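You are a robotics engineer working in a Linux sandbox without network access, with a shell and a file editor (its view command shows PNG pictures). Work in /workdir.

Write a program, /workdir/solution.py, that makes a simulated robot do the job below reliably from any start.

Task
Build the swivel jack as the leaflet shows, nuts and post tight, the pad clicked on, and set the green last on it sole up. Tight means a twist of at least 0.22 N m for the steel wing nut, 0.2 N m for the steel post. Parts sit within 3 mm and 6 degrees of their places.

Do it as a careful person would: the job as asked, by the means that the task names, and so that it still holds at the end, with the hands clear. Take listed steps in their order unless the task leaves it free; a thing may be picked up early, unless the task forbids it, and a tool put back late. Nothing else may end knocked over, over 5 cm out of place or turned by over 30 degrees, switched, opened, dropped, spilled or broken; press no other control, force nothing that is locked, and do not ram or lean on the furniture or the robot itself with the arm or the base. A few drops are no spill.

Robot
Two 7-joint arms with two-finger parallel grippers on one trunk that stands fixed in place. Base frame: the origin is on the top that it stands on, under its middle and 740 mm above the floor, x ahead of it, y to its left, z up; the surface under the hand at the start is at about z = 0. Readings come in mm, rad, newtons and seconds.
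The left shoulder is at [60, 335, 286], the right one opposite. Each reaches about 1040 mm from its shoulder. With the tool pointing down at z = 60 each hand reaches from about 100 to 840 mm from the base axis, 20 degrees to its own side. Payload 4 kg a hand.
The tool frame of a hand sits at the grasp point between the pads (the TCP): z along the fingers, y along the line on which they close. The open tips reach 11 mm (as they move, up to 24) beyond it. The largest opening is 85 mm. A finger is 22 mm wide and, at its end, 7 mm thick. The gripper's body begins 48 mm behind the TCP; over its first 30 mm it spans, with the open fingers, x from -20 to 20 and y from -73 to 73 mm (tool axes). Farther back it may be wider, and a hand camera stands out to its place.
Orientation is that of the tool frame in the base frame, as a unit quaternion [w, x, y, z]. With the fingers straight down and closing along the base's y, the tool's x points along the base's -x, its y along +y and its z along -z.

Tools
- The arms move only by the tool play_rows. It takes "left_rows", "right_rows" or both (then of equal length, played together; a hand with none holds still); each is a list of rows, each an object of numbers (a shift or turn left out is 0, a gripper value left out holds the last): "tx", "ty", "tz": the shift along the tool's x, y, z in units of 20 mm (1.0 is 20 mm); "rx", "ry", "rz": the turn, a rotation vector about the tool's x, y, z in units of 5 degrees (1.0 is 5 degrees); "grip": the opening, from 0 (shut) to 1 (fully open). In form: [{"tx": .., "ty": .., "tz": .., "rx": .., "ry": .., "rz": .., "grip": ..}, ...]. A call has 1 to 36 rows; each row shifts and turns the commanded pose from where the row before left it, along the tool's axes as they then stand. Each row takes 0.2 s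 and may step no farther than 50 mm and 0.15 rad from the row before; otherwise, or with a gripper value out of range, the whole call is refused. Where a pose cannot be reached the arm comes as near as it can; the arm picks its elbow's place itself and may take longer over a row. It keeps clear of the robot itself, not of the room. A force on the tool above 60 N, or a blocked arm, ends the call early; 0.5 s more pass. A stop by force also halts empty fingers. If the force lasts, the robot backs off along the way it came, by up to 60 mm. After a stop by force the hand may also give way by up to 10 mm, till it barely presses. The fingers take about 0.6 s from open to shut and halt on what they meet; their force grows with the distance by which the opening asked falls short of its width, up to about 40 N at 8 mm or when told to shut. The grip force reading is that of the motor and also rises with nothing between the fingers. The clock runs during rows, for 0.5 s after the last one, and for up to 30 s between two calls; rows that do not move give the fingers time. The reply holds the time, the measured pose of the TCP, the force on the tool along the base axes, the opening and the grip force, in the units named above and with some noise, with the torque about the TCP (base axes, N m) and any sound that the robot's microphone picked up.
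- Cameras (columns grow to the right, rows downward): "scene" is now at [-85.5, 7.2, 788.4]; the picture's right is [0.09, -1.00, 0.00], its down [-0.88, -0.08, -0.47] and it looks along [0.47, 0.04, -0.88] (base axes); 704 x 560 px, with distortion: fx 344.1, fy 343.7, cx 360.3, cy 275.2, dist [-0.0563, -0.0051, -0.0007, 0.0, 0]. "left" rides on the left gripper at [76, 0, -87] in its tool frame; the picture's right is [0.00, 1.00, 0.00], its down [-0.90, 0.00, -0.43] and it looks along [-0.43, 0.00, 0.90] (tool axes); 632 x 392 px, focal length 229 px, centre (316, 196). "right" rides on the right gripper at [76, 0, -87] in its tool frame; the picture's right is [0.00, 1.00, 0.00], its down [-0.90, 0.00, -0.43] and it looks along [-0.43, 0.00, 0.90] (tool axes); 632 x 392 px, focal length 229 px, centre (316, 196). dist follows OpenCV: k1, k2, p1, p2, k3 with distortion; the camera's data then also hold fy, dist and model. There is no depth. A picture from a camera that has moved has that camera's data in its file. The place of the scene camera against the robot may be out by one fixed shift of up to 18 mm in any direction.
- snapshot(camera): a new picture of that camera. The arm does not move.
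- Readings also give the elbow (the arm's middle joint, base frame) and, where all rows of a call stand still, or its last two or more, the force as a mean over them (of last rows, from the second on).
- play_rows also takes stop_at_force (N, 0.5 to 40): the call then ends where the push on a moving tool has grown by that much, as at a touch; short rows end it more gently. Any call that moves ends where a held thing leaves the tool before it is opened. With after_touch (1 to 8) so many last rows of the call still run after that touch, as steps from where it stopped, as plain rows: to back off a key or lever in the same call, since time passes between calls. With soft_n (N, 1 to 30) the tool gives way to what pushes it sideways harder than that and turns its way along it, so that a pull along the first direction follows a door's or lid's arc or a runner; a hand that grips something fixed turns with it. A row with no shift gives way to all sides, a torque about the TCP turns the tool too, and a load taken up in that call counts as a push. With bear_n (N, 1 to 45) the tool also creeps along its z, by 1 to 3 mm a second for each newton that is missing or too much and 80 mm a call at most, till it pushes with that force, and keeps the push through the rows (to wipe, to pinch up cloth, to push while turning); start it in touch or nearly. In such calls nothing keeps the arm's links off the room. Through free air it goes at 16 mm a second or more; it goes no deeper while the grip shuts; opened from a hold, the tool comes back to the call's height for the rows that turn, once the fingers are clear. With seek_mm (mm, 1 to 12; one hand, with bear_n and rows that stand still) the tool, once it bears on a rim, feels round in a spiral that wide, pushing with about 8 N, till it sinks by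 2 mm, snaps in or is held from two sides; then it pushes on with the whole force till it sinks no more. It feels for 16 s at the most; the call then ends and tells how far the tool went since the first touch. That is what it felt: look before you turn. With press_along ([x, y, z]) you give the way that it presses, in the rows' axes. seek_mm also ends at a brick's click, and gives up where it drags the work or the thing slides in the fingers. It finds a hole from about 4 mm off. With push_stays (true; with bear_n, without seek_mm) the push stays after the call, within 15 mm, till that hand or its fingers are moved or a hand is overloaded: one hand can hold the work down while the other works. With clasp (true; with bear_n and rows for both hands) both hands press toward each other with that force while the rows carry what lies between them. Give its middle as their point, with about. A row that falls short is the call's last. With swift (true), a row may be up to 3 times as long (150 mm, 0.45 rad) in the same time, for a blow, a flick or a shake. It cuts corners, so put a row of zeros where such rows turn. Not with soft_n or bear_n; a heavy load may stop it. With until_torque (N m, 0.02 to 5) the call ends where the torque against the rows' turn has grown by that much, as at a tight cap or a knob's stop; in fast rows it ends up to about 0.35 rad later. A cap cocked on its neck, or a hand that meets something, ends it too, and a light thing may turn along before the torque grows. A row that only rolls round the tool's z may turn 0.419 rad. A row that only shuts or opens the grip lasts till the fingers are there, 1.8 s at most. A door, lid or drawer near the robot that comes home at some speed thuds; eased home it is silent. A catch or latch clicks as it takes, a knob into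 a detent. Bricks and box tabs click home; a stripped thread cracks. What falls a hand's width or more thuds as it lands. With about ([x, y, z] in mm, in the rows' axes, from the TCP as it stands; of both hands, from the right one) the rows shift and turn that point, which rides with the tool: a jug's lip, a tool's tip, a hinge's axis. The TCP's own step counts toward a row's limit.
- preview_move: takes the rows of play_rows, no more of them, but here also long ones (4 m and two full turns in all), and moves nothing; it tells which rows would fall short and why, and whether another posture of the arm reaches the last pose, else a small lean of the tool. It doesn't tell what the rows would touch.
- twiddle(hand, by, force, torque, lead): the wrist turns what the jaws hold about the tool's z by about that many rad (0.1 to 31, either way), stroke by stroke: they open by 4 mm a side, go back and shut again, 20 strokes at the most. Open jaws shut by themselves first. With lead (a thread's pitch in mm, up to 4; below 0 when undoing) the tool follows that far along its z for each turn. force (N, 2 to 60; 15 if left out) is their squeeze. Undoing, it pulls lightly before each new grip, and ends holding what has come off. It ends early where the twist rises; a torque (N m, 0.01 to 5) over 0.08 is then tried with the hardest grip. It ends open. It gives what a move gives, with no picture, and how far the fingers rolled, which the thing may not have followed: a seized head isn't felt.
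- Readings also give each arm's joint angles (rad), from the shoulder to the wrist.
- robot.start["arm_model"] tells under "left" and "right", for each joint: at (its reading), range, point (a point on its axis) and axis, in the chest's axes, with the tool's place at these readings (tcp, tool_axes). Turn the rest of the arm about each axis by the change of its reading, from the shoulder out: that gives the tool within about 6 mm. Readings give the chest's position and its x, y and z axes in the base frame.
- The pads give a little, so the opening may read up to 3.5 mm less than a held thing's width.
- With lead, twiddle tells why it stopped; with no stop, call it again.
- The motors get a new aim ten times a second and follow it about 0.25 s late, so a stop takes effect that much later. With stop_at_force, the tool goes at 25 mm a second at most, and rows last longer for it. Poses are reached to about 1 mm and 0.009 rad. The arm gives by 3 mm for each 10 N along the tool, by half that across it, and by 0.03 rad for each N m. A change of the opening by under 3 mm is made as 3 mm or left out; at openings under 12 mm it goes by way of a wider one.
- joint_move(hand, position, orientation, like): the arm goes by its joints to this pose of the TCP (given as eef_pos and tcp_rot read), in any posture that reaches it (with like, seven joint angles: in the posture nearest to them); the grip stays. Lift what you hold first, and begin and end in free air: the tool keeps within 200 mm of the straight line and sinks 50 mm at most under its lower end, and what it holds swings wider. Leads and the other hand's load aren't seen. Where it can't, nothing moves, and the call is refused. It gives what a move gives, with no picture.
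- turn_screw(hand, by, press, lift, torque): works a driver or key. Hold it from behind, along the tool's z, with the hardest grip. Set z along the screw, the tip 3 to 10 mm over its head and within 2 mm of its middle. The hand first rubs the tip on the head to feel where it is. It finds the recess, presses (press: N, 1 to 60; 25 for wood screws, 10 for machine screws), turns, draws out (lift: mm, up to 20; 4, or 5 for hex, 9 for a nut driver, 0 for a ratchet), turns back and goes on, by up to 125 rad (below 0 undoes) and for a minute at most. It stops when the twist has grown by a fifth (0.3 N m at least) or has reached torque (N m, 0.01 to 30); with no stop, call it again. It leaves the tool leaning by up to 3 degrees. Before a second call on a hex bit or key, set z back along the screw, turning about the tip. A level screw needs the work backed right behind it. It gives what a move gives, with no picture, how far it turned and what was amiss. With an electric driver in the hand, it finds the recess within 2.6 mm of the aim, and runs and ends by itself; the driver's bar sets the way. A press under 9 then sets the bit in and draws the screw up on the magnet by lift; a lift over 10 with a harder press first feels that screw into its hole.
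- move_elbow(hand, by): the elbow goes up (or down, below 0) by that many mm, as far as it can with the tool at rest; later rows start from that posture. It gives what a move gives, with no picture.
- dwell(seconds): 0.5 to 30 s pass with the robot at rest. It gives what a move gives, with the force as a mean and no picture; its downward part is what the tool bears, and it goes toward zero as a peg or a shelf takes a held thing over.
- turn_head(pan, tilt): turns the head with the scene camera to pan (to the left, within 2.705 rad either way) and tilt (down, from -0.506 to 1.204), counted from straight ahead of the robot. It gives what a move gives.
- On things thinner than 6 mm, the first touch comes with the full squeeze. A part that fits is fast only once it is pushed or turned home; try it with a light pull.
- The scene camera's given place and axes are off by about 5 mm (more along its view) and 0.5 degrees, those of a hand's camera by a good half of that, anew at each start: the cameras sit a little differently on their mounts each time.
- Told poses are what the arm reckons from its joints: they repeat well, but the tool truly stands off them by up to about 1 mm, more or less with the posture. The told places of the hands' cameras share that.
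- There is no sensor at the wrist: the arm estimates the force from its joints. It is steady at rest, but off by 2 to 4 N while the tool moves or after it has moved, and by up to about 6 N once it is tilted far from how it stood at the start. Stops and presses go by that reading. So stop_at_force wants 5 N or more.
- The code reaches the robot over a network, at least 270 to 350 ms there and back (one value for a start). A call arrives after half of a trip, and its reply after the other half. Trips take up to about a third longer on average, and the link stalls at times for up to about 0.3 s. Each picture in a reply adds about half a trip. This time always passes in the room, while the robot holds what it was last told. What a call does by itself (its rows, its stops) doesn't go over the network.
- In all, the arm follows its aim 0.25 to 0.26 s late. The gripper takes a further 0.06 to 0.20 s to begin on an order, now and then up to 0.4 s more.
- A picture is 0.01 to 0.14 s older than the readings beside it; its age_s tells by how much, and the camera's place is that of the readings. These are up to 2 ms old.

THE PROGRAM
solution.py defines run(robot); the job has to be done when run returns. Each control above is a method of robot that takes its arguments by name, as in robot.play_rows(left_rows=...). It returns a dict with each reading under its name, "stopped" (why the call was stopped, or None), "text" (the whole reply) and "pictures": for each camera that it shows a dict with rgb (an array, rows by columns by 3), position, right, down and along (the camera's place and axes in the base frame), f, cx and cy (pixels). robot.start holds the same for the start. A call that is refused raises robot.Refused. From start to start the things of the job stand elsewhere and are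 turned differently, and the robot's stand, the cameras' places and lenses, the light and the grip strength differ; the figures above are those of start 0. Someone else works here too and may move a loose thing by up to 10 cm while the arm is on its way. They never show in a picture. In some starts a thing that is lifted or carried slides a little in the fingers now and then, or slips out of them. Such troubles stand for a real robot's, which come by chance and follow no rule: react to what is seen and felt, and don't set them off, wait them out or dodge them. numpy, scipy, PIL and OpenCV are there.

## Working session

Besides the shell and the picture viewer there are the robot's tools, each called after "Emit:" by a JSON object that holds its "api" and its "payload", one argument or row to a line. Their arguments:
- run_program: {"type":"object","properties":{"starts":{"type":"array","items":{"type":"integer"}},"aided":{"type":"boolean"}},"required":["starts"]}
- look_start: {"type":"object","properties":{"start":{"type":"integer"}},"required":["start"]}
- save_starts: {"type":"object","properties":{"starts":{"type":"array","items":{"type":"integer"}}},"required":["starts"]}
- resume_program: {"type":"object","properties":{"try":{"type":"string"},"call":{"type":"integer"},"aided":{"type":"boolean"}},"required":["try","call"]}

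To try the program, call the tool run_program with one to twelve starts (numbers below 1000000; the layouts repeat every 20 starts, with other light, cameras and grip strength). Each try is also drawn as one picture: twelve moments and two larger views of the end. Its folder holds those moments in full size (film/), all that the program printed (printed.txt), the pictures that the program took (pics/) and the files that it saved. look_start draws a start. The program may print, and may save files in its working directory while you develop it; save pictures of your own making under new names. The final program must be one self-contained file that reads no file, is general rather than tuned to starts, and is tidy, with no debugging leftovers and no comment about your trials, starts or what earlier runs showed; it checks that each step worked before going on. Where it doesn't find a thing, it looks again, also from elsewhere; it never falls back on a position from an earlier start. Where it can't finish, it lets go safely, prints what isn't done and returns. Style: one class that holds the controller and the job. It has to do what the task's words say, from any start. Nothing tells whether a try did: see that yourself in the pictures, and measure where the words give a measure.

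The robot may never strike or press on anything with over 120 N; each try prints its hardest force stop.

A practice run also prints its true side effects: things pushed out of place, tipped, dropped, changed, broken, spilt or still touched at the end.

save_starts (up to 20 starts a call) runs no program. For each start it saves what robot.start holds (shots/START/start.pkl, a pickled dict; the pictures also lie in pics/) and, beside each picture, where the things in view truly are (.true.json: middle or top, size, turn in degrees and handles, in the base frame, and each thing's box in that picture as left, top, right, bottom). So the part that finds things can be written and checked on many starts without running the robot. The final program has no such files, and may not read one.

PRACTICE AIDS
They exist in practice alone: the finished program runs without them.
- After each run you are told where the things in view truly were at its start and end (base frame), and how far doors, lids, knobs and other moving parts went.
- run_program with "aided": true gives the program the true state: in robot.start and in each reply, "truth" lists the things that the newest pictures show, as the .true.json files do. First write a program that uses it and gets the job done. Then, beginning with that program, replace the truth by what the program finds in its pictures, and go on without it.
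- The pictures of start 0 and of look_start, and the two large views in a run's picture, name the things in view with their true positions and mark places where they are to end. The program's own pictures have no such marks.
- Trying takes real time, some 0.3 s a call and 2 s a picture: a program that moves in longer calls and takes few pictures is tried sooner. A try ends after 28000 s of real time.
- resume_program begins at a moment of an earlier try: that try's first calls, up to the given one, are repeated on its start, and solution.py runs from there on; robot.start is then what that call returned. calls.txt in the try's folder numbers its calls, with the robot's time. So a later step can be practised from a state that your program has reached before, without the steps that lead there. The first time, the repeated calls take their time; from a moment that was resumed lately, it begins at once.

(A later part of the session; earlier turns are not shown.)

```bash
cd /workdir && cp -r src src_037 && cat src/g_class.py
```

```text
class JackBuilder:
    """The controller for both arms, and the job. A step that cannot be done raises RuntimeError."""

    def __init__(self, robot):
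        self.robot, self.reading = robot, robot.start
        self.mount = {camera: np.eye(4) for camera in (*HANDS, "scene")}
        self.wood = {}
        self.fixtures = [(TRUNK, np.eye(4))]
        self.bed, self.things = None, []
        self.held = dict.fromkeys(HANDS)
        self.aimed = {hand: self.tool(hand) for hand in HANDS}
        self.shunned, self.empty, self.snapped = [], [], False

    # ------------------------------------------------------------ readings and moves

    def tool(self, hand):
        turn = Rotation.from_quat(np.roll(self.reading[hand + "_tcp_rot"], -1))
        return pose(self.reading[hand + "_eef_pos"], turn.as_matrix())

    def width(self, hand):
        return self.reading[hand + "_gripper_width"]

    def force(self, hand):
        return np.array(self.reading[hand + "_wrist_force"])

    def call(self, control, **arguments):
        """Runs a control of the robot; returns why it was stopped or refused, if it was."""
        try:
            self.reading = getattr(self.robot, control)(**arguments)
        except self.robot.Refused as refusal:
            return f"refused: {refusal}"
        if "hand" in arguments:
            self.aimed[arguments["hand"]] = self.tool(arguments["hand"])
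        self.snapped |= "snap" in str(self.reading.get("heard"))
        return self.reading["stopped"]

    def follow(self, hand, way, opening=None, **options):
        """Moves the tool through the poses and keeps track of the commanded one, on which rows build."""
        for first in range(0, len(way), 36):
            leg = [self.aimed[hand], *way[first:first + 36]]
            rows = rows_through(leg)
            if opening is not None:
                rows[0]["grip"] = float(np.clip(opening / FULLY_OPEN, 0, 1))
            stopped = self.call("play_rows", **{hand + "_rows": rows}, **options)
            stopped = stopped or "out of reach" in self.reading["text"] and "out of reach"
            now = self.tool(hand)
            if stopped and "on the row's line" in stopped:
                self.aimed[hand] = min((T for A, B in zip(leg, leg[1:]) for T in between(A, B, 0.2, 0.5)),
                                       key=lambda T: sum(gap(T, now)))
            elif "bear_n" in options and not stopped:
                drawn = now if "seek_mm" in options else leg[-1]
                self.aimed[hand] = shifted(drawn, ((now - drawn)[2, 3] - GIVE * self.force(hand)[2]) * UP)
            elif stopped or max(gap(leg[-1], now)) > 25:
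                self.aimed[hand] = now
            else:
                free = not options and max(gap(leg[0], leg[-1])) > 8
                self.aimed[hand] = part_way(leg[-1], now, 0.4 * free)
            if stopped:
                if "left the tool" in stopped:
                    self.holding(hand)
                return stopped
        return None

    def glide(self, hand, goal, step=20.0, **options):
        return self.follow(hand, between(self.aimed[hand], goal, step), **options)

    def rise(self, hand, by, step=20.0):
        return self.glide(hand, shifted(self.aimed[hand], by * UP), step)

    def set_opening(self, hand, width):
        self.follow(hand, [self.aimed[hand]], width)

    def obstacles(self, *but):
        return self.fixtures + [(thing.shape, thing.T) for thing in self.things
                                if thing.hand is None and not any(thing is other for other in but)]

    def room(self, hand, T, enough):
        """The clearance of the hand, with what it holds, if it stood at T."""
        others, thing, other = self.obstacles(), self.held[hand], partner(hand)
        others.append((hand_shape(self.width(other)), self.tool(other)))
        if self.held[other]:
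            others.append((self.held[other].shape, self.tool(other) @ self.held[other].in_hand))
        least = clearance(hand_shape(self.width(hand)), T, others, enough)
        return min(least, clearance(thing.shape, T @ thing.in_hand, others, enough)) if thing else least

    def routes(self, hand, goal):
        """Clear ways to the goal, the lowest first."""
        start, heavy = self.aimed[hand], self.held[hand] and self.held[hand].shape.radius > 100
        at_ends = min(self.room(hand, T, 30) for T in (start, goal))
        at_ends = min(at_ends - 1, 0.7 * at_ends)
        heights = 0, *max(start[2, 3], goal[2, 3]) + np.array([0, 35, 70, 120, 180, 250])
        for erect, height, detour in product((True, False), heights, (0, 130)):
            way = course(hand, start, goal, height, detour, (25.0, 5.0) if heavy else (45.0, 8.0), erect)
            if all(strain_at(hand, T) < np.inf and self.room(hand, T, 21) >= min(20, at_ends + min(
                    np.linalg.norm((T - end)[:2, 3]) for end in (start, goal)) / 8) for T in way[1:]):
                yield way

    def in_reach(self, hand, way):
        """Whether the arm, from its present posture, follows the whole way."""
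        stride = -(-len(way) // 36)
        rows = rows_through([*way[:-1:stride], way[-1]])
        try:
            return "every row is in reach" in self.robot.preview_move(**{hand + "_rows": rows})["text"]
        except self.robot.Refused:
            return False

    def go(self, hand, goal, then=(), opening=None):
        for way in islice(self.routes(hand, goal), 3):
            if self.in_reach(hand, [*way, goal, *then]):
                return not self.follow(hand, way[1:] or way, opening) and max(gap(self.tool(hand), goal)) < 5
        return False

    def travel(self, hand, goal, then=(), opening=None):
        """Goes through free air to the goal, in a posture that also reaches the poses `then`."""
        self.untwist(hand, 2.3)
        self.raise_elbow(hand)
        return (self.go(hand, goal, then, opening) or self.unroll(hand) and self.go(hand, goal, then, opening)
                or self.untwist(hand, 1.4) and self.go(hand, goal, then, opening))

    def unroll(self, hand):
        """Turns a wrist that is near the end of its roll back toward the middle."""
        roll = self.reading[hand + "_joint angles"][6] * (1 if hand == "left" else -1)
        way = rolled(self.aimed[hand], -75 * np.sign(roll), 15)
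        return abs(roll) > 2.2 and all(self.room(hand, T, 11) > 10 for T in way) and not self.follow(hand, way)

    def raise_elbow(self, hand, beyond=80):
        """Lifts an elbow that has swung far to the side."""
        way = unit(wrist_of(self.tool(hand)) - SHOULDERS[hand])
        elbow = self.reading[hand + "_elbow"] - SHOULDERS[hand]
        out = elbow - elbow @ way * way
        sunk = np.linalg.norm(out) * np.hypot(*way[:2]) - out[2]
        if sunk > beyond:
            self.call("move_elbow", hand=hand, by=float(sunk))

    def untwist(self, hand, beyond):
        """Brings an arm whose shoulder or wrist is wound up beyond that angle back into its plain posture.

        The joints are moved where the upper arm is nearly upright and the wrist nearly straight.
        """
        joints = self.reading[hand + "_joint angles"]
        if max(abs(joints[0]), abs(joints[2]), abs(joints[4]) + 0.7 * (joints[5] < 0)) < beyond:
            return False
        T = parked(hand, 550, 330, -42)
        joints, strain = postures(hand, T)
        return any(self.go(hand, S) for S in (T, *(parked(hand, aside=aside) for aside in (48, 20, -5)))) and not self.call(
            "joint_move", hand=hand, position=T[:3, 3].tolist(), like=joints[strain.argmin()].tolist(),
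            orientation=np.roll(Rotation.from_matrix(T[:3, :3]).as_quat(), 1).tolist())

    def park(self, hand):
        if gap(self.tool(hand), parked(hand))[0] > 30 and self.travel(hand, parked(hand)):
            if self.untwist(hand, 1.8):
                self.go(hand, parked(hand))
            self.raise_elbow(hand, 10)

    def make_way(self, hand):
        self.park(partner(hand))

    # ------------------------------------------------------------ looking

    def view_of(self, camera, picture):
        rgb, centre = np.ascontiguousarray(picture["rgb"]), np.array([picture["cx"], picture["cy"]]) - 0.5
        axes = np.column_stack([picture["right"], picture["down"], picture["along"]])
        told = pose(picture["position"], Rotation.from_matrix(axes).as_matrix())
        if "dist" in picture:
            lens = np.array([[picture["f"], 0, centre[0]], [0, picture["f"], centre[1]], [0, 0, 1]])
            rgb = cv2.undistort(rgb, lens, np.array(picture["dist"], float))
        view = Record(told=told, T=told @ self.mount[camera], f=picture["f"], centre=centre, chroma=chroma(rgb),
                      tones=cv2.GaussianBlur(np.sqrt(rgb.astype(np.float32) / 255), (0, 0), 0.6))
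        fingers = np.zeros(rgb.shape[:2], np.uint8)
        if camera in HANDS:
            paint(fingers, hand_shape(self.width(camera)).in_view, self.tool(camera), view, value=1)
        view.free = cv2.dilate(fingers, np.ones((5, 5), np.uint8)) == 0
        view.plates = view.bare = np.zeros_like(view.free)
        if camera not in self.wood:
            self.wood[camera] = wood_tint(view)
        view.colours = colours_of(view.chroma - self.wood[camera])
        return view

    def look(self, camera):
        return self.view_of(camera, self.robot.snapshot(camera=camera)["pictures"][camera])

    def look_at(self, hand, point, yaws=None, distance=270.0, leans=(-20, 0, -35, 15)):
        """A view of the point from one of these sides, or None if the hand gets to none."""
        now = yaw_between(pointing_down(0), self.tool(hand))
        options = []
        for (i, yaw), (k, lean) in product(enumerate(yaws or now + np.array([0, 30, -30, 60, -60, 100, -100, 180])),
                                           enumerate(leans)):
            T = viewing(point, yaw, lean, distance)
            options.append((strain_at(hand, T) + 0.3 * i + 0.3 * k + 9 * (abs(winding(hand, T)) > 155), T))
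        options = [T for cost, T in sorted(options, key=lambda option: option[0])
                   if cost < np.inf and self.room(hand, T, 25) >= 25]
        for T in options[:3]:
            if self.travel(hand, T, opening=None if self.held[hand] else FULLY_OPEN):
                return self.look(hand)
        return None

    def pinpoint(self, hand, shape, T, view, others):
        """The shape's pose near T in this view, and the camera's own share in it.

        That share turns with the hand, so a second view after a quarter turn tells it from the true place.
        """
        start, first, slack = self.aimed[hand], self.tool(hand), (2, 2, 0.01, 0.01, 0.01, 0.01)
        T = fit(shape, T, [view], slack, (4, 3, 2, 2), others())
        sides = [twisted(start, 0, turn * UP, T[:3, 3]) for turn in (90, -90)]
        if not any(self.go(hand, side) for side in sorted(sides, key=lambda side: abs(winding(hand, side)))):
            return T, np.zeros(3)
        second = fit(shape, T, [self.look(hand)], slack, (4, 3, 2, 2), others())
        turn = spin(yaw_between(first, self.tool(hand)))[:2, :2]
        share = np.r_[np.linalg.solve(np.eye(2) - turn, (T - second)[:2, 3]), 0]
        self.go(hand, start)
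        return T, share * (np.linalg.norm(share) < 3.5)

    def floor_under(self, points, margin=0.0, sunk=False):
        """The height of the bench, the board or whatever else bears at each point."""
        level = np.zeros(len(points))
        plates = [(thing.shape, thing.T) for thing in self.built() if thing.name in PLATES]
        for shape, T in plates + self.fixtures[1:3 if sunk else 4]:
            piece = shape.solids[0]
            local = apply(inverse(T), points) * (1, 1, 0) + piece.corners.mean(0) * UP
            level = np.maximum(level, (distance_to(piece, local) < margin) * (T[2, 3] + piece.corners[:, 2].max()))
        return level

    def settled(self, shape, T):
        """T lowered or raised until the shape rests on what is under it."""
        points = apply(T, shape.skin)
        in_holder = shape is KINDS["brass pin"] and tilt_of(T) < 10
        return shifted(T, (self.floor_under(points, -1.0, in_holder) - points[:, 2]).max() * UP)

    def likeness(self, shape, T, views, others):
        """How well colour and edges in the views speak for the shape at T, from 0 to 1."""
        colour = [colour_match(shape, T, view, evidence_of(view, shape.colour, others), 1)[0] for view in views]
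        return np.mean(colour) * edge_support(shape, T, views, others) if views else 0.0

    def showing(self, shape, T, views, others, count=3):
        """The nearest of the views that show most of the shape."""
        points = apply(T, shape.skin[::7])
        scored = [(np.linalg.norm(view.T[:3, 3] - T[:3, 3]) / share ** 2, view) for view in views
                  for share in [unhidden(view, points, others).mean()] if share > 0.45]
        return [view for _, view in sorted(scored, key=lambda pair: pair[0])[:count]]

    def measure(self, shape, T, views, others, thorough=False):
        """The likeness and the pose of a loose part near T: flat on its floor, or else leaning."""
        flat, others = T, in_the_way(shape, T, views, others)
        for reaches in ((6, 4), (3, 2, 2)):
            flat = self.settled(shape, self.levelled(shape, flat))
            flat = fit(shape, flat, views, (9, 9, 0.1, 0.1, 0.1, 20), reaches, others)
        found = [((0.9 if tumbled(shape, flat) else 1.1) * self.likeness(shape, flat, views, others), flat)]
        if len(views) > 1 or shape.radius > 50:
            starts = [T]
            if thorough:
                starts += [self.settled(shape, twisted(flat, 0, spin(way)[:3, 0] * lean * 25 / max(25, shape.radius / 2),
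                                                       apply(flat, shape.middle)))
                           for way in range(0, 360, 90) for lean in (28, 58)]
            for start in starts:
                leaning = fit(shape, start, views, (9, 9, 6, 20, 20, 20), (7, 5, 4, 3, 2, 2), others)
                resting, level = self.settled(shape, leaning), self.levelled(shape, leaning)
                turned_over = shape.twin and gap(level, flat)[1] > 60
                if gap(resting, leaning)[0] < 3.5 and gap(level, leaning)[1] > 4 and not turned_over:
                    found.append((self.likeness(shape, leaning, views, others), resting))
        return max(found, key=lambda pair: pair[0])

    @staticmethod
    def levelled(shape, T):
        """T tipped into the nearest way in which the shape rests on a flat floor."""
        own = [pose(turn=rest)[2, :3] for rest in (*shape.rests, shape.twin or UPRIGHT)] + [-UP] * shape.reversible
        ups = [T[:3, :3] @ up for up in own]
        if not shape.period:
            ups = [up[2] * T[:3, 2] + abs(up[0]) * unit(UP - T[2, 2] * T[:3, 2]) for up in own]
        elif shape.period == 180:
            ups += [T[:3, :3] @ (up * (-1, -1, 1)) for up in own]
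        return twisted(T, 0, tip_over(max(ups, key=lambda up: up[2]), UP), apply(T, shape.middle))

    def guesses(self, shape, view, evidence, pixel):
        """The likeliest poses of the shape over a patch of its colour, for each way in which it may rest."""
        best = []
        for rest in shape.rests:
            span, found = shape.period if rest in (UPRIGHT, UPSIDE_DOWN) else 180 if shape.reversible else 360, []
            for yaw in range(0, max(span, 1), 20 if shape.radius < 40 else 10):
                T = spin(yaw) @ pose(turn=rest)
                for _ in range(2):
                    centre = apply(T, shape.body)
                    T = self.settled(shape, shifted(T, on_level(view, pixel, centre[2]) - centre))
                centre = apply(T, shape.body)
                at, depth = project(view, centre)
                score, shift = colour_match(shape, T, view, evidence, int(min(shape.radius, 30) * view.f / depth))
                found.append((score, shifted(T, on_level(view, at + shift, centre[2]) - centre)))
            found.sort(key=lambda pair: -pair[0])
            best += [(score - 0.1 * k, T) for k, (score, T) in enumerate(found[:2]) if score > 0.3]
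        return [T for score, T in best if score > max(score for score, _ in best) - 0.2]

    def candidates(self, names, views, others):
        """Likely poses of parts of one colour, best first, as (likeness in one view, name, pose)."""
        patches, tried, found = [], [], []
        for view in views:
            evidence = evidence_of(view, KINDS[names[0]].colour, others)
            for pixel, area in blobs(view, evidence):
                at = on_level(view, pixel, 20)
                if 50 < area < 30000 and (np.abs(at[:2] - (300, 110)) < (360, 640)).all():
                    patches.append((np.linalg.norm(at - view.T[:3, 3]) / area ** 0.25, at, area, pixel, view, evidence))
        for _, at, area, pixel, view, evidence in sorted(patches, key=lambda patch: patch[0]):
            if sum(np.linalg.norm(at - earlier) < 25 for earlier in tried) < 2:
                tried.append(at)
                for name in dict.fromkeys(names):
                    shape = KINDS[name]
                    for T in self.guesses(shape, view, evidence, pixel) if 0.1 < area / shape.radius ** 2 < 7 else ():
                        T = fit(shape, T, [view], (9, 9, 0.1, 0.1, 0.1, 20), (5, 3, 2))
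                        score = colour_match(shape, T, view, evidence, 1)[0] * edge_support(shape, T, [view], others)
                        found.append((score * (0.5 if tumbled(shape, T) else 1), name, T))
        return sorted(found, key=lambda entry: -entry[0])

    def doubt(self, shape, at):
        """Shadows on the bed and the print on the board's tag look like steel; nor is a spot trusted that felt empty."""
        local = apply(inverse(self.bed.T), at)[:2]
        deceptive = (np.abs(local) < (125, 70)).all() or shape.radius < 35 and (np.abs(local - TAG) < (62, 16)).all()
        misses = sum(np.linalg.norm(at - spot) < 25 for spot in self.empty)
        return 0.1 * (shape.colour == GREY and deceptive) + 0.06 * misses

    def spot(self, names, views, strictness=1.0):
        """Adds the named parts to the known things wherever the views show them."""
        for colour in (GREEN, TEAL, RED, GOLD, GREY):
            wanted, others, patches = [name for name in names if KINDS[name].colour == colour], self.obstacles(), []
            for score, name, T in self.candidates(wanted, views, others) if wanted else ():
                shape, at = KINDS[name], apply(T, KINDS[name].middle)
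                rivals = [patch for patch in patches if np.linalg.norm(patch.at - at) < 20 + shape.radius / 3]
                seen = self.showing(shape, T, views, others) if score > shape.least / 3 else []
                if seen and len(rivals) < 4 and not any(patch.score > max(0.4, 1.5 * score) for patch in rivals):
                    score, T = self.measure(shape, T, seen, others)
                    patches.append(Record(name=name, shape=shape, T=T, at=at, views=seen, score=score))
            for patch in sorted(patches, key=lambda patch: -patch.score):
                taken = any(distance_to(piece, apply(inverse(thing.T), patch.at)) < 5 for thing in self.things
                            if thing.hand is None and not thing.built for piece in thing.shape.solids)
                if patch.name in wanted and patch.score > patch.shape.least / 3 and not taken:
                    if patch.score < 0.35:
                        patch.score, patch.T = self.measure(patch.shape, patch.T, patch.views, others, True)
                    if patch.score > strictness * patch.shape.least + self.doubt(patch.shape, patch.at):
                        wanted.remove(patch.name)
                        self.things = [thing for thing in self.things if thing.name != patch.name or thing.score]
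                        self.things.append(Record(**vars(patch), hand=None, built=False))

    def built(self):
        return [thing for thing in self.things if thing.built]

    def missing(self):
        known = [thing.name for thing in self.things if thing.score]
        return [name for name in KINDS for _ in range(1 + (name in PAIRS) - known.count(name))]

    def find_bed(self, view):
        """The bed's pose from the patch of its size and colour, or None."""
        evidence, found = evidence_of(view, GREY, ()), [(0.12, None)]
        for pixel, area in blobs(view, evidence):
            if 15000 < area < 70000:
                turns = [shifted(spin(yaw), on_level(view, pixel, BED_LEVEL + 10) - 10 * UP) for yaw in range(0, 180, 10)]
                T = max(turns, key=lambda T: colour_match(BED, T, view, evidence)[0])
                for end in (0, 180):
                    T = fit(BED, T @ spin(end), [view], (30, 30, 0.1, 0.1, 0.1, 10), (12, 8, 5, 3, 2))
                    label = project(view, apply(T, [(x, -58, 10) for x in range(50, 112, 4)]))[0]
                    shine = cv2.remap(view.tones, *label.T[:, None].astype(np.float32), cv2.INTER_LINEAR).mean()
                    found.append((self.likeness(BED, T, [view], ()) + 0.2 * (shine - 0.7), T))
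        return max(found, key=lambda pair: pair[0])[1]

    def set_out(self, T):
        """Lays out the bed and what stands around it."""
        self.bed = Record(name="bed", shape=BED, T=T, score=1.0, hand=None, built=True)
        self.things = [self.bed]
        board = pose(T[:3, 3] + (BOARD_TOP - BED_LEVEL) * UP, (0, 0, heading(T[:3, 0])))
        self.fixtures = [(TRUNK, np.eye(4))] + [(shape, board) for shape in (BOARD, RACK, HOLDER, LEAFLET, FLANNEL)]
```

```bash
cd /workdir && cat src/a_geo.py src/c_vis.py
```

```text
"""Builds the swivel jack of the leaflet and sets the green last on it, sole up.

Every part has a small solid model. The hand cameras find the parts by colour and measure them by
fitting the models' edges; grips are chosen by checking reach and clearance at both ends of a carry.
Lengths are in mm, angles in degrees, and poses are 4x4 matrices in the robot's base frame.
"""
import os
from functools import lru_cache
from itertools import chain, islice, product
from types import SimpleNamespace as Record

os.environ.setdefault("OPENBLAS_NUM_THREADS", "1")

import cv2
import numpy as np
from scipy.spatial import ConvexHull
from scipy.spatial.transform import Rotation

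UP = np.array([0.0, 0.0, 1.0])
HANDS = ("left", "right")


# ---------------------------------------------------------------- poses

def unit(v):
    return v / np.maximum(np.linalg.norm(v, axis=-1, keepdims=True), 1e-9)


def pose(at=(0, 0, 0), turn=(0, 0, 0)):
    """A pose from a place and a rotation vector or a rotation matrix."""
    out = np.eye(4)
    out[:3, 3] = at
    out[:3, :3] = turn if np.ndim(turn) == 2 else cv2.Rodrigues(np.radians(np.array(turn, float)))[0]
    return out


def spin(angle):
    return pose(turn=(0, 0, angle))


def inverse(T):
    return pose(-T[:3, :3].T @ T[:3, 3], T[:3, :3].T)


def apply(T, points):
    return np.asarray(points, float) @ T[:3, :3].T + T[:3, 3]


def shifted(T, by):
    return pose(T[:3, 3] + by, T[:3, :3])


def twisted(T, shift, turn, centre):
    """T turned about a point and then shifted."""
    return pose(centre + shift, turn) @ shifted(T, -centre)


def turn_between(A, B):
    """The rotation vector, in A's axes, that leads from A to B."""
    return np.degrees(Rotation.from_matrix(A[:3, :3].T @ B[:3, :3]).as_rotvec())


def gap(A, B):
    return np.linalg.norm(A[:3, 3] - B[:3, 3]), np.linalg.norm(turn_between(A, B))


def tip_over(a, b):
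    """The shortest rotation vector that takes direction a to direction b."""
    axis = np.cross(a, b)
    return unit(axis) * np.degrees(np.arctan2(np.linalg.norm(axis), np.dot(a, b)))


def tilt_of(T):
    return np.degrees(np.arccos(np.clip(T[2, 2], -1, 1)))


def slant_of(T):
    """How far the tool is from pointing straight down."""
    return 180 - tilt_of(T)


def heading(v):
    return np.degrees(np.arctan2(v[1], v[0]))


def pointing_down(yaw, lean=0.0):
    """The tool upright, then leaned about the line on which the fingers close."""
    return spin(yaw) @ pose(turn=(0, 180 - lean, 0))


# ---------------------------------------------------------------- solid models

def disc(r, x=0.0, y=0.0, sides=24):
    a = np.arange(sides) * 2 * np.pi / sides
    r = r / np.cos(np.pi / sides) ** 0.7
    return np.c_[x + r * np.cos(a), y + r * np.sin(a)]


def prism(outlines, low, high):
    outline = np.vstack(outlines)
    return np.vstack([np.c_[outline, np.full(len(outline), z)] for z in (low, high)])


def turned(*profile, x=0.0, y=0.0, sides=24):
    return np.vstack([np.c_[disc(r, x, y, sides), np.full(sides, z)] for r, z in profile])


def box(xs, ys, zs):
    return np.array(list(product(xs, ys, zs)), float)


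def slab(length, width, height, radius):
    """A block on z = 0 with all its edges rounded."""
    quarter = np.radians([0, 30, 60, 90])
    bulge = radius * np.array([(np.cos(a) * np.cos(b), np.sin(a) * np.cos(b), np.sin(b)) for a in quarter for b in quarter])
    core = np.array([length, width, height]) / 2 - radius
    return np.vstack([(core + bulge) * signs for signs in product((-1, 1), repeat=3)]) + height / 2 * UP


def solid(colour, points):
    hull = ConvexHull(points)
    return Record(colour=colour, hull=hull, corners=hull.points[hull.vertices],
                  planes=np.unique(hull.equations.round(4), axis=0))


def distance_to(piece, points):
    """How far the points lie outside a convex piece at the least; below zero inside it."""
    return (points @ piece.planes[:, :3].T + piece.planes[:, 3]).max(-1)


def edge_samples(a, b, first, second, sharp, step):
    count = max(1, round(np.linalg.norm(b - a) / step))
    return [[*(a + (b - a) * (t + 0.5) / count), *(b - a) / count, *first, *second, sharp] for t in range(count)]


def model(pieces, holes=(), marks=(), step=2.0):
    """A shape of convex pieces (colour, points), holes (x, y, radius, low, high) and printed outlines."""
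    solids, rows = [solid(*piece) for piece in pieces], []
    for piece in solids:
        hull, mine = piece.hull, []
        for i, around in enumerate(hull.neighbors):
            for k, j in enumerate(around):
                first, second = hull.equations[[i, j], :3]
                if i < j and first @ second < 0.9999:
                    ends = hull.points[np.delete(hull.simplices[i], k)]
                    mine += edge_samples(*ends, first, second, first @ second < 0.6, step)
        mine = np.array(mine)
        for other in solids:
            if other is not piece:
                mine = mine[distance_to(other, mine[:, :3]) > 0.05]
        rows += list(mine)
    lines = [(disc(r, x, y, 16), z, side) for x, y, r, low, high in holes
             for z, side in ((low, -UP), (high, UP)) if z is not None]
    for outline, z, side in lines + [(outline, z, UP) for outline, z in marks]:
        outline = np.c_[outline, np.full(len(outline), z)]
        for a, b in zip(outline, np.roll(outline, 1, 0)):
            rows += edge_samples(a, b, side, side, True, step)
    rows, corners = np.array(rows, float), np.vstack([piece.corners for piece in solids])
    middle = (corners.min(0) + corners.max(0)) / 2
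    return Record(solids=solids, holes=holes, points=rows[:, :3], tangents=rows[:, 3:6], first=rows[:, 6:9],
                  second=rows[:, 9:12], sharp=rows[:, 12] > 0, corners=corners, middle=middle,
                  radius=np.linalg.norm(corners - middle, axis=1).max(), skin=np.vstack([corners, rows[:, :3]]))


def clearance(shape, T, others, enough=10.0):
    """The least gap between a shape and the bench or the other (shape, pose) pairs, up to `enough`."""
    points, back = apply(T, shape.skin), inverse(T)
    low, high = points.min(0), points.max(0)
    least = min(enough, low[2])
    for other, place in others:
        corners = apply(place, other.corners)
        start, end = corners.min(0) - enough, corners.max(0) + enough
        if (start < high).all() and (end > low).all():
            close = apply(inverse(place), points[((points > start) & (points < end)).all(1)])
            corners = apply(back, corners[((corners > low - enough) & (corners < high + enough)).all(1)])
            for pieces, inside in ((other.solids, close), (shape.solids, corners)):
                if len(inside):
                    least = min(least, *(distance_to(piece, inside).min() for piece in pieces))
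    return least


# ---------------------------------------------------------------- measuring in pictures

def project(view, points):
    local = (points - view.T[:3, 3]) @ view.T[:3, :3]
    depth = np.maximum(local[..., 2:], 1.0)
    return local[..., :2] / depth * view.f + view.centre, depth[..., 0]


def on_level(view, pixels, z):
    """Where the pixels' rays meet a level plane."""
    pixels = np.asarray(pixels, float)
    rays = np.concatenate([(pixels - view.centre) / view.f, np.ones_like(pixels[..., :1])], -1) @ view.T[:3, :3].T
    return view.T[:3, 3] + rays * (z - view.T[2, 3]) / np.minimum(rays[..., 2:], -1e-3)


def in_picture(view, points):
    pixel, depth = project(view, points)
    height, width = view.free.shape
    inside = (depth > 20) & (pixel > 3).all(-1) & (pixel < (width - 4, height - 4)).all(-1)
    pixel = np.where(inside[..., None], pixel, 0).round().astype(int)
    return inside & view.free[pixel[..., 1], pixel[..., 0]]


def hidden_by(shape, eye, points):
    hidden = np.zeros(len(points), bool)
    for piece in shape.solids:
        near = points @ piece.planes[:, :3].T + piece.planes[:, 3] + 0.15
        fall = near - (piece.planes[:, :3] @ eye + piece.planes[:, 3] + 0.15)
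        t = near / np.where(np.abs(fall) < 1e-9, 1e-9, fall)
        hidden |= np.where(fall > 0, t, 0.0).max(1) < np.where(fall > 0, 1.0, t).min(1)
    return hidden


def unhidden(view, points, others):
    """Which of the points the camera sees past the fingers and the other (shape, pose) pairs."""
    seen, eye = in_picture(view, points), view.T[:3, 3]
    low, high = np.minimum(points.min(0), eye), np.maximum(points.max(0), eye)
    for shape, T in others:
        corners = apply(T, shape.corners)
        if (corners.min(0) < high).all() and (corners.max(0) > low).all() and seen.any():
            back = inverse(T)
            seen[seen] = ~hidden_by(shape, apply(back, eye), apply(back, points[seen]))
    return seen


def visible_edges(shape, T, view, others=()):
    toward = apply(inverse(T), view.T[:3, 3]) - shape.points
    a, b = (toward * shape.first).sum(1) > 0, (toward * shape.second).sum(1) > 0
    index = np.flatnonzero((a != b) | (shape.sharp & a))
    return index[unhidden(view, apply(T, shape.points[index]), [(shape, T), *others])]


def in_the_way(shape, T, views, others):
    """Those of the others that hide some of the shape in one of the views."""
    points = apply(T, shape.skin[::5])
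    ends = np.vstack([points, *(view.T[:3, 3] for view in views)])
    low, high = ends.min(0), ends.max(0)
    return [(other, place) for other, place in others for corners in [apply(place, other.corners)]
            if (corners.min(0) < high).all() and (corners.max(0) > low + 0.5).all() for back in [inverse(place)]
            if any(hidden_by(other, apply(back, view.T[:3, 3]), apply(back, points)).any() for view in views)]


def match_edges(shape, T, view, index, reach):
    """For each edge sample, the nearest step in the picture across that edge."""
    points = apply(T, shape.points[index])
    pixel, depth = project(view, points)
    along = project(view, points + shape.tangents[index] @ T[:3, :3].T)[0] - pixel
    normal = unit(along)[:, ::-1] * (1, -1)
    offsets = np.arange(-reach - 1, reach + 1.01, 0.5)
    at = (pixel[:, None] + offsets[:, None] * normal[:, None]).astype(np.float32)
    profile = cv2.remap(view.tones, at[..., 0], at[..., 1], cv2.INTER_LINEAR, borderMode=cv2.BORDER_REPLICATE)
    slope = np.linalg.norm(profile[:, 2:] - profile[:, :-2], axis=2)
    left, mid, right = slope[:, :-2], slope[:, 1:-1], slope[:, 2:]
    strength = mid / (mid + 0.03) * ((mid >= left) & (mid >= right))
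    best = np.arange(len(index)), (strength * np.exp(-0.5 * (offsets[2:-2] / (0.6 * reach)) ** 2)).argmax(1)
    left, mid, right = left[best], mid[best], right[best]
    miss = offsets[2:-2][best[1]] + 0.25 * np.clip((right - left) / np.maximum(2 * mid - left - right, 1e-6), -1, 1)
    sight = (pixel - view.centre) / view.f
    pull = np.c_[normal, -(normal * sight).sum(1)] * (view.f / depth)[:, None] @ view.T[:3, :3].T
    return Record(points=points, pull=pull, miss=miss, strength=strength[best] ** 2,
                  length=np.minimum(np.linalg.norm(along, axis=1), 4.0))


def slopes(match, centre):
    """How the matched edges move in the picture with a shift and with a turn about the centre."""
    return np.c_[match.pull, np.radians(np.cross(match.points - centre, match.pull))]


def robust_step(J, matches, reach, prior, moved):
    miss = np.concatenate([m.miss for m in matches])
    trust = np.concatenate([m.strength * m.length for m in matches]) * 0.3
    step = np.zeros(len(moved))
    for _ in range(4):
        weighted = J.T * (trust / (1 + ((miss - J @ step) / (0.25 * reach)) ** 2))
        step = np.linalg.solve(weighted @ J + prior, weighted @ miss - prior @ moved)
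    return step


def fit(shape, T, views, slack, reaches=(6, 4, 3, 2, 2), others=(), axes=np.eye(3)):
    """The pose near T whose edges match the views; slack bounds its shifts and turns along the axes."""
    frame = np.kron(np.eye(2), axes)
    prior, moved = frame @ np.diag(1 / np.square(slack)) @ frame.T, np.zeros(6)
    others = in_the_way(shape, T, views, others)
    for reach in reaches:
        centre = apply(T, shape.middle)
        matches = [match_edges(shape, T, view, index, reach) for view in views
                   for index in [visible_edges(shape, T, view, others)] if len(index)]
        if not matches:
            break
        step = robust_step(np.vstack([slopes(m, centre) for m in matches]), matches, reach, prior, moved)
        moved += step
        T = twisted(T, step[:3], step[3:], centre)
    return T


def edge_support(shape, T, views, others=(), holes_only=False):
    """The share of the shape's visible edges that the views show, from 0 to 1. With no hole facing them, a little."""
    got = total = 0.0
    for view in views:
        index = visible_edges(shape, T, view, others)
        if holes_only:
            facing = (unit(apply(inverse(T), view.T[:3, 3]) - shape.points) * shape.first).sum(1) > 0.35
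            index = index[(facing & (shape.first == shape.second).all(1))[index]]
        if len(index):
            m = match_edges(shape, T, view, index, 2)
            got += (m.length * m.strength * np.exp(-0.5 * (m.miss / 0.7) ** 2)).sum()
            total += m.length.sum()
    return (got + 0.5 * holes_only) / (total + 5)


def calibrate(shape, T, views):
    """How the camera truly sits on its mount, and the pose of a level thing seen in all the views."""
    mount, moved = np.eye(4), np.zeros(12)
    prior = np.diag(1 / np.square([4, 4, 4, 0.4, 0.4, 0.4, 30, 30, 0.02, 0.01, 0.01, 10]))
    for reach in (14, 12, 10, 10, 8, 8, 6, 6, 4, 4, 3, 3, 2, 2, 2):
        blocks, matches = [], []
        for view in views:
            view.T = view.told @ mount
            index = visible_edges(shape, T, view)
            if len(index) > 20:
                matches.append(match_edges(shape, T, view, index, reach))
                own = -slopes(matches[-1], view.T[:3, 3]) @ np.kron(np.eye(2), view.T[:3, :3])
                blocks.append(np.c_[own, slopes(matches[-1], T[:3, 3])])
        step = robust_step(np.vstack(blocks), matches, reach, prior, moved)
        moved += step
        mount, T = mount @ pose(step[:3], step[3:6]), twisted(T, step[6:9], step[9:], T[:3, 3])
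    for view in views:
        view.T = view.told @ mount
    return Record(mount=mount, T=T, support=edge_support(shape, T, views))
```

```bash
cd /workdir && cat src/d_find.py src/e_arm.py; cat dev/mk.py; awk 'length>120{print FILENAME":"FNR": "length}' src/*.py
```

```text
# ---------------------------------------------------------------- finding things by colour

def chroma(rgb):
    tones = np.log(cv2.GaussianBlur(rgb.astype(np.float32), (0, 0), 0.7) + 6)
    return tones[..., ::2] - tones[..., 1:2]


def wood_tint(view):
    """The colour cast of the bench top, which fills most of a view from above."""
    rows, columns = np.nonzero(view.free[::4, ::4])
    spots = on_level(view, 4 * np.c_[columns, rows], 0)
    bench = (np.abs(spots[:, :2] - (300, 100)) < (220, 500)).all(1)
    tints = view.chroma[::4, ::4][rows[bench], columns[bench]]
    warmth = tints[:, 0] - tints[:, 1]
    return np.median(tints[warmth > np.percentile(warmth, 40)], axis=0)


def colours_of(tints):
    """The colour of each pixel, from its tint against the wood's."""
    red, blue = np.moveaxis(tints, -1, 0)
    return np.select([(red < -0.4) & (red + blue < -0.6), red < -0.27, (blue < -0.27) & (red < 0.3),
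                      (red > 0.25) & (blue > -0.1 - red / 5), blue - 0.6 * red > 0.21],
                     [GREEN, TEAL, GOLD, RED, GREY], WOOD).astype(np.uint8)


def fill(canvas, pixels, value):
    outline = cv2.convexHull((np.clip(pixels, -2e4, 2e4) * 16).astype(np.int32))
    cv2.fillConvexPoly(canvas, outline, value, shift=4)


def paint(canvas, shape, T, view, corner=(0, 0), value=None):
    """Draws the shape's pieces from the back to the front, each in its colour or all in one value."""
    pieces = [(apply(T, piece.corners), piece.colour) for piece in shape.solids]
    for points, colour in sorted(pieces, key=lambda piece: -piece[0].mean(0) @ view.T[:3, 2]):
        depth = (points - view.T[:3, 3]) @ view.T[:3, 2] - 30
        ahead = depth > 0
        share = depth[ahead, None] / (depth[ahead, None] - depth[~ahead])
        cut = points[ahead, None] + share[..., None] * (points[~ahead] - points[ahead, None])
        if ahead.any():
            pixels = project(view, np.vstack([points[ahead], cut.reshape(-1, 3)]))[0]
            fill(canvas, pixels - corner, colour if value is None else value)


def colour_match(shape, T, view, evidence, reach=0):
    """How well the shape's outline fits the evidence of its colour, and the best shift in pixels."""
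    corners = apply(T, shape.corners)
    pixels = project(view, corners)[0]
    corner, size = np.floor(pixels.min(0)) - 5, np.ceil(np.ptp(pixels, axis=0)).astype(int) + 11
    if size.max() > 700:
        return 0.0, np.zeros(2)
    drawn = np.zeros(size[::-1], np.uint8)
    paint(drawn, shape, T, view, corner)
    inside, covered = (drawn == shape.colour).astype(np.float32), (drawn > 0).astype(np.uint8)
    if shape.plain:
        top, depth = np.full(size[::-1], 0.15, np.float32), shape.plain + 9 * np.sin(np.radians(tilt_of(T)))
        fill(top, pixels[corners[:, 2] > corners[:, 2].max() - depth] - corner, 1)
        inside *= top
    for x, y, radius, low, high in shape.holes:
        z = high if T[2, 2] > 0 else low
        if z is not None:
            fill(inside, project(view, apply(T, turned((radius, z), x=x, y=y, sides=12)))[0] - corner, 0)
    around = cv2.dilate(covered, np.ones((7, 7), np.uint8)) > covered
    stencil = (inside / max(inside.sum(), 1) - around / max(around.sum(), 1)).astype(np.float32)
    window = cv2.warpAffine(evidence, np.c_[np.eye(2), reach - corner], tuple(size + 2 * reach),
                            flags=cv2.INTER_NEAREST, borderValue=0.3)
    _, best, _, at = cv2.minMaxLoc(cv2.matchTemplate(window, stencil, cv2.TM_CCORR))
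    return max(best, 0.0), np.array(at, float) - reach


def mark_plates(view, built):
    """Notes where the view shows the tops of the built plates, and where those look smooth and thus bare."""
    faces, grey = np.zeros_like(view.colours), view.tones.mean(2)
    pieces = [(apply(thing.T, piece.corners), k == 0 and thing.name in PLATES and thing.name != "index block")
              for thing in built for k, piece in enumerate(thing.shape.solids)]
    pieces.append((apply(built[0].T, LABEL + 0.1 * UP), False))
    for number, (points, wide) in enumerate(sorted(pieces, key=lambda piece: piece[0][:, 2].max())):
        pixels, depth = project(view, points)
        if depth.min() > 30:
            fill(faces, pixels, 0)
            fill(faces, pixels[points[:, 2] > points[:, 2].max() - 1], wide * (number + 1))
    for number in np.unique(faces * view.free)[1:]:
        face = smooth = cv2.erode((view.free & (faces == number)).astype(np.uint8), np.ones((3, 3), np.uint8)) > 0
        for _ in range(3):
            trust = (smooth + 0.02 * face).astype(np.float32)
            shading = cv2.blur(grey * trust, (61, 61)) / (cv2.blur(trust, (61, 61)) + 1e-6)
            smooth = face & (np.abs(grey - shading) < 0.05)
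        view.plates, view.bare = view.plates | face, view.bare | smooth


def evidence_of(view, colour, others):
    """1 where the view shows the colour, 0 where not, and a little where other things are in the way."""
    covered = (~view.free).astype(np.uint8)
    for shape, T in others:
        if shape.solids[0].colour != WOOD:
            paint(covered, shape, T, view, value=1)
    covered = (cv2.dilate(covered, np.ones((3, 3), np.uint8)) > 0) & ~view.plates
    return np.where(covered, 0.3, (view.colours == colour) & ~view.bare).astype(np.float32)


def shows_colour(shape, T, view):
    """Whether any of the shape's colour is there. Steel may take on any colour."""
    return shape.colour == GREY or colour_match(shape, T, view, evidence_of(view, shape.colour, ()))[0] > 0.1


def blobs(view, evidence):
    """Patches of the colour, as their pixel and their area in mm2 on the bench."""
    mask = cv2.morphologyEx((evidence > 0.5).astype(np.uint8), cv2.MORPH_OPEN, np.ones((2, 2), np.uint8))
    _, _, stats, centres = cv2.connectedComponentsWithStats(cv2.dilate(mask, np.ones((3, 3), np.uint8)))
    depth = project(view, on_level(view, centres[1:], 20))[1]
    return zip(centres[1:], stats[1:, cv2.CC_STAT_AREA] * (depth / view.f) ** 2)


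# ---------------------------------------------------------------- the arms and hands

SHOULDERS = {"left": np.array([60.0, 335.0, 286.0]), "right": np.array([60.0, -335.0, 286.0])}
UPPER_ARM, FOREARM, WRIST = 420.8, 314.4, 309.5
JOINT_RANGE = np.array([[-3.05, -2.19, -3.05, 0.04, -3.05, -2.04, -3.05], [3.05, 2.19, 3.05, 2.53, 3.05, 2.04, 3.05]])
CAMERA = np.array([76.0, 0.0, -87.0])
FULLY_OPEN = 85.0
GIVE = 0.3  # mm per newton along the tool
LEANS = [0] + [side * lean for lean in (12, 24, 36, 43, 50, 66, 78, 90, 102, 114, 126) for side in (1, -1)]


def partner(hand):
    return "right" if hand == "left" else "left"


def finger_tip(width):
    """How far the tips reach beyond the TCP at this opening."""
    return np.sqrt(57.15 ** 2 - (width / 2 - 5.8) ** 2) - 32.8


@lru_cache(maxsize=None)
def hand_model(width):
    half, tip, knuckle = width / 2, finger_tip(width), 65 + width / 8.5
    finger = [(half, tip), (half + 7, tip), (half + 13, tip - 30), (half, tip - 38)]
    links = [(half + 3, tip - 38), (half + 16, tip - 28), (half + 35, tip - 40), (knuckle, -57), (knuckle, -85),
             (12, -85), (12, -60)]
    pieces = [[(x, side * y, z) for y, z in outline for x in (-thick, thick)]
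              for outline, thick in ((finger, 11), (links, 20)) for side in (-1, 1)]
    pieces += [np.vstack([box((-20, 20), (-42, 42), (-47,)), turned((42, -66), (42, -160), sides=12)]),
               turned((50, -160), (50, -360), sides=12), box((44, 102), (-19, 19), (-130, -72)),
               box((-60, -30), (-28, 28), (-118, -68)), box((30, 85), (-49, 49), (-162, -124))]
    shape = model([(GREY, piece) for piece in pieces], step=9)
    shape.in_view = Record(solids=shape.solids[:5], corners=shape.corners)
    return shape


def hand_shape(width):
    return hand_model(int(np.clip(round(width), 0, FULLY_OPEN)))


def wrist_of(T):
    return T[:3, 3] - WRIST * T[:3, 2]


def euler_pairs(M):
    """Both z-y-z angle triples of each rotation."""
    a, c = np.arctan2(M[:, 1, 2], M[:, 0, 2]), np.arctan2(M[:, 2, 1], -M[:, 2, 0])
    b = np.arccos(np.clip(M[:, 2, 2], -1, 1))
    both = np.stack([np.c_[a, b, c], np.c_[a + np.pi, -b, c + np.pi]], 1)
    return (both + np.pi) % (2 * np.pi) - np.pi


def postures(hand, T):
    """Joint angles that put the tool at T, each with a strain that grows toward limits and a low elbow."""
    span = wrist_of(T) - SHOULDERS[hand]
    length = np.linalg.norm(span)
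    if not 252 < length < UPPER_ARM + FOREARM - 12:
        return np.zeros((1, 7)), np.array([np.inf])
    way, swivel = span / length, np.radians(np.arange(-60.0, 61, 15))[:, None]
    along = (UPPER_ARM ** 2 - FOREARM ** 2 + length ** 2) / (2 * length)
    high = unit(UP - way * way[2])
    out = np.cos(swivel) * high + np.sin(swivel) * np.cross(way, high)
    elbow = way * along + np.sqrt(UPPER_ARM ** 2 - along ** 2) * out
    upper, fore, hinge = elbow / UPPER_ARM, (span - elbow) / FOREARM, np.cross(out, way)
    first, second = (np.stack([np.cross(hinge, link), hinge, link], -1) for link in (upper, fore))
    joints = np.zeros((len(swivel), 2, 2, 7))
    joints[..., :3] = euler_pairs(first)[:, :, None]
    joints[..., 3] = np.arccos(upper[0] @ fore[0])
    joints[..., 4:] = euler_pairs(second.transpose(0, 2, 1) @ (T[:3, :3] * (-1, -1, 1)))[:, None]
    side = 1 if hand == "left" else -1
    joints = joints.reshape(-1, 7) * (-side, 1, side, 1, side, 1, side)
    room = np.minimum(joints - JOINT_RANGE[0], JOINT_RANGE[1] - joints)
    strain = (10 * np.maximum(0, 0.5 - room - 0.25 * np.eye(7)[3]) ** 2).sum(1) + np.repeat(swivel ** 2, 4)
    strain += 2 * np.maximum(0, np.abs(joints[:, [2, 4]]) - 1.4).sum(1) + max(0, length - 620) / 70
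    return joints, np.where(room.min(1) > 0.03, strain, np.inf)


def strain_at(hand, *poses):
    return max(postures(hand, T)[1].min() for T in poses)


def wrapped(angle):
    return (angle + 180) % 360 - 180


def yaw_between(A, B):
    """The turn about the vertical that brings A nearest to B."""
    R = B[:3, :3] @ A[:3, :3].T
    return np.degrees(np.arctan2(R[1, 0] - R[0, 1], R[0, 0] + R[1, 1]))


def bearing(hand, T):
    return heading(wrist_of(T) - SHOULDERS[hand])


def winding(hand, T):
    """About how far the wrist is rolled from the middle of its range, where the camera faces outward."""
    return wrapped(yaw_between(pointing_down(180), T) - bearing(hand, T))


def overwound(hand, T):
    return max(0, abs(winding(hand, T)) - 140) / 15


def between(A, B, step=45.0, turn_step=8.0, yaw=None, count=None):
    """Poses from A (left out) to B on a straight line, turning by `yaw` about the vertical on the way."""
    yaw = yaw_between(A, B) if yaw is None else yaw
    rest, shift = turn_between(spin(yaw) @ A, B), B[:3, 3] - A[:3, 3]
    count = count or max(1, np.ceil(max(np.linalg.norm(shift) / step, (abs(yaw) + np.linalg.norm(rest)) / turn_step)))
    return [pose(A[:3, 3] + t * shift, (spin(t * yaw) @ A @ pose(turn=t * rest))[:3, :3])
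            for t in np.arange(1, count + 1) / count]


def unwound(hand, A, B):
    """The turn about the vertical from A to B that keeps the wrist within its range."""
    short = yaw_between(A, B)
    roll = winding(hand, B) - winding(hand, A) + wrapped(bearing(hand, B) - bearing(hand, A))
    return short + 360 * round((roll - short) / 360)


def upright(T):
    return twisted(T, 0, tip_over(T[:3, 2], -UP), T[:3, 3])


def finger_under(T):
    """Whether the tool leans so that one finger is under what it holds."""
    return abs(T[2, 1]) > 0.6


def drawn_up(T, by):
    """The tool moved up by that much, at first in the plane of its fingers so that they slip off what they flank."""
    return shifted(T, min(by, 45) * unit(UP - T[2, 1] * T[:3, 1]) + max(0, by - 45) * UP)


def course(hand, start, goal, height=0.0, detour=0.0, pace=(45.0, 8.0), erect=True):
    """A way up to the height, across and down again. Far moves are best made erect, so that the wrist can't flip."""
    high = [shifted(T, max(0, height - T[2, 3]) * UP) for T in (start, goal)]
    far, turn = gap(start, goal)
    level = [upright(T) if erect and slant_of(T) > 25 and (far > 150 or turn > 30) else T for T in high]
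    outward = unit((start[:3, 3] + goal[:3, 3] - 2 * SHOULDERS[hand]) * (1, 1, 0) + (150, 0, 0))
    middle = [shifted(between(*level, yaw=unwound(hand, *level), count=2)[0], detour * outward)] * (detour > 0)
    corners, way = [start, high[0], level[0], *middle, level[1], high[1], goal], [start]
    for A, B in zip(corners, corners[1:]):
        if max(gap(A, B)) > 0.01:
            way += between(A, B, *pace, unwound(hand, A, B))
    return way


def rolled(T, angle, step=23.0):
    """Poses that roll the tool about its own z, clockwise as seen from behind."""
    count = np.ceil(abs(angle) / step)
    return [T @ spin(angle * i / count) for i in np.arange(1, count + 1)]


def part_way(A, B, share):
    return A @ pose(share * (inverse(A) @ B)[:3, 3], share * turn_between(A, B))


def rows_through(poses):
    """The rows of play_rows that lead from the first pose through the others."""
    steps = [np.r_[(inverse(A) @ B)[:3, 3] / 20, turn_between(A, B) / 5] for A, B in zip(poses, poses[1:])]
    return [dict(zip(("tx", "ty", "tz", "rx", "ry", "rz"), step.round(5).tolist())) for step in steps]


def parked(hand, reach=410, height=290, lean=0, aside=48):
    outward = spin(aside if hand == "left" else -aside)
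    return shifted(outward @ pose((reach, 0, height)) @ pointing_down(180, lean), SHOULDERS[hand] * (1, 1, 0))


def viewing(point, yaw, lean, distance):
    """The tool's pose from which its camera sees the point well clear of the fingers."""
    T = pointing_down(yaw, lean)
    return shifted(T, point - apply(T, CAMERA + distance * unit(np.array([-0.25, 0.0, 1.0]))))


"""mk.py [script.py [run call]] : builds solution.py; 'final' builds it without the harness"""
import sys,glob
src=''.join(open(f).read() for f in sorted(glob.glob('/workdir/src/[a-k]_*.py')))
if sys.argv[1:]==['final']: out=src+open('/workdir/src/z_run.py').read()
else:
    out=src+open('/workdir/dev/harness.py').read()
    out+=open(sys.argv[1]).read() if len(sys.argv)>1 else 'def script(J,P): J.build()\n'
    out+='RESUME=%r\n'%(None if len(sys.argv)<3 else (int(sys.argv[3]),open(f'/workdir/runs/{sys.argv[2]}/state_{sys.argv[3]}.pkl','rb').read()),)
open('/workdir/solution.py','w').write(out); compile(out,'s','exec')
src/a_geo.py:115: 124
src/b_kit.py:128: 121
src/b_kit.py:151: 129
src/g_class.py:145: 124
src/g_class.py:251: 121
src/g_class.py:312: 121
src/g_class.py:352: 122
src/h_job.py:201: 130
src/h_job.py:293: 121
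src/i_put.py:339: 132
src/i_put.py:395: 121
src/i_put.py:516: 121
src/i_put.py:565: 126
src/i_put.py:568: 121
src/k_build.py:3: 126
src/k_build.py:114: 132
```

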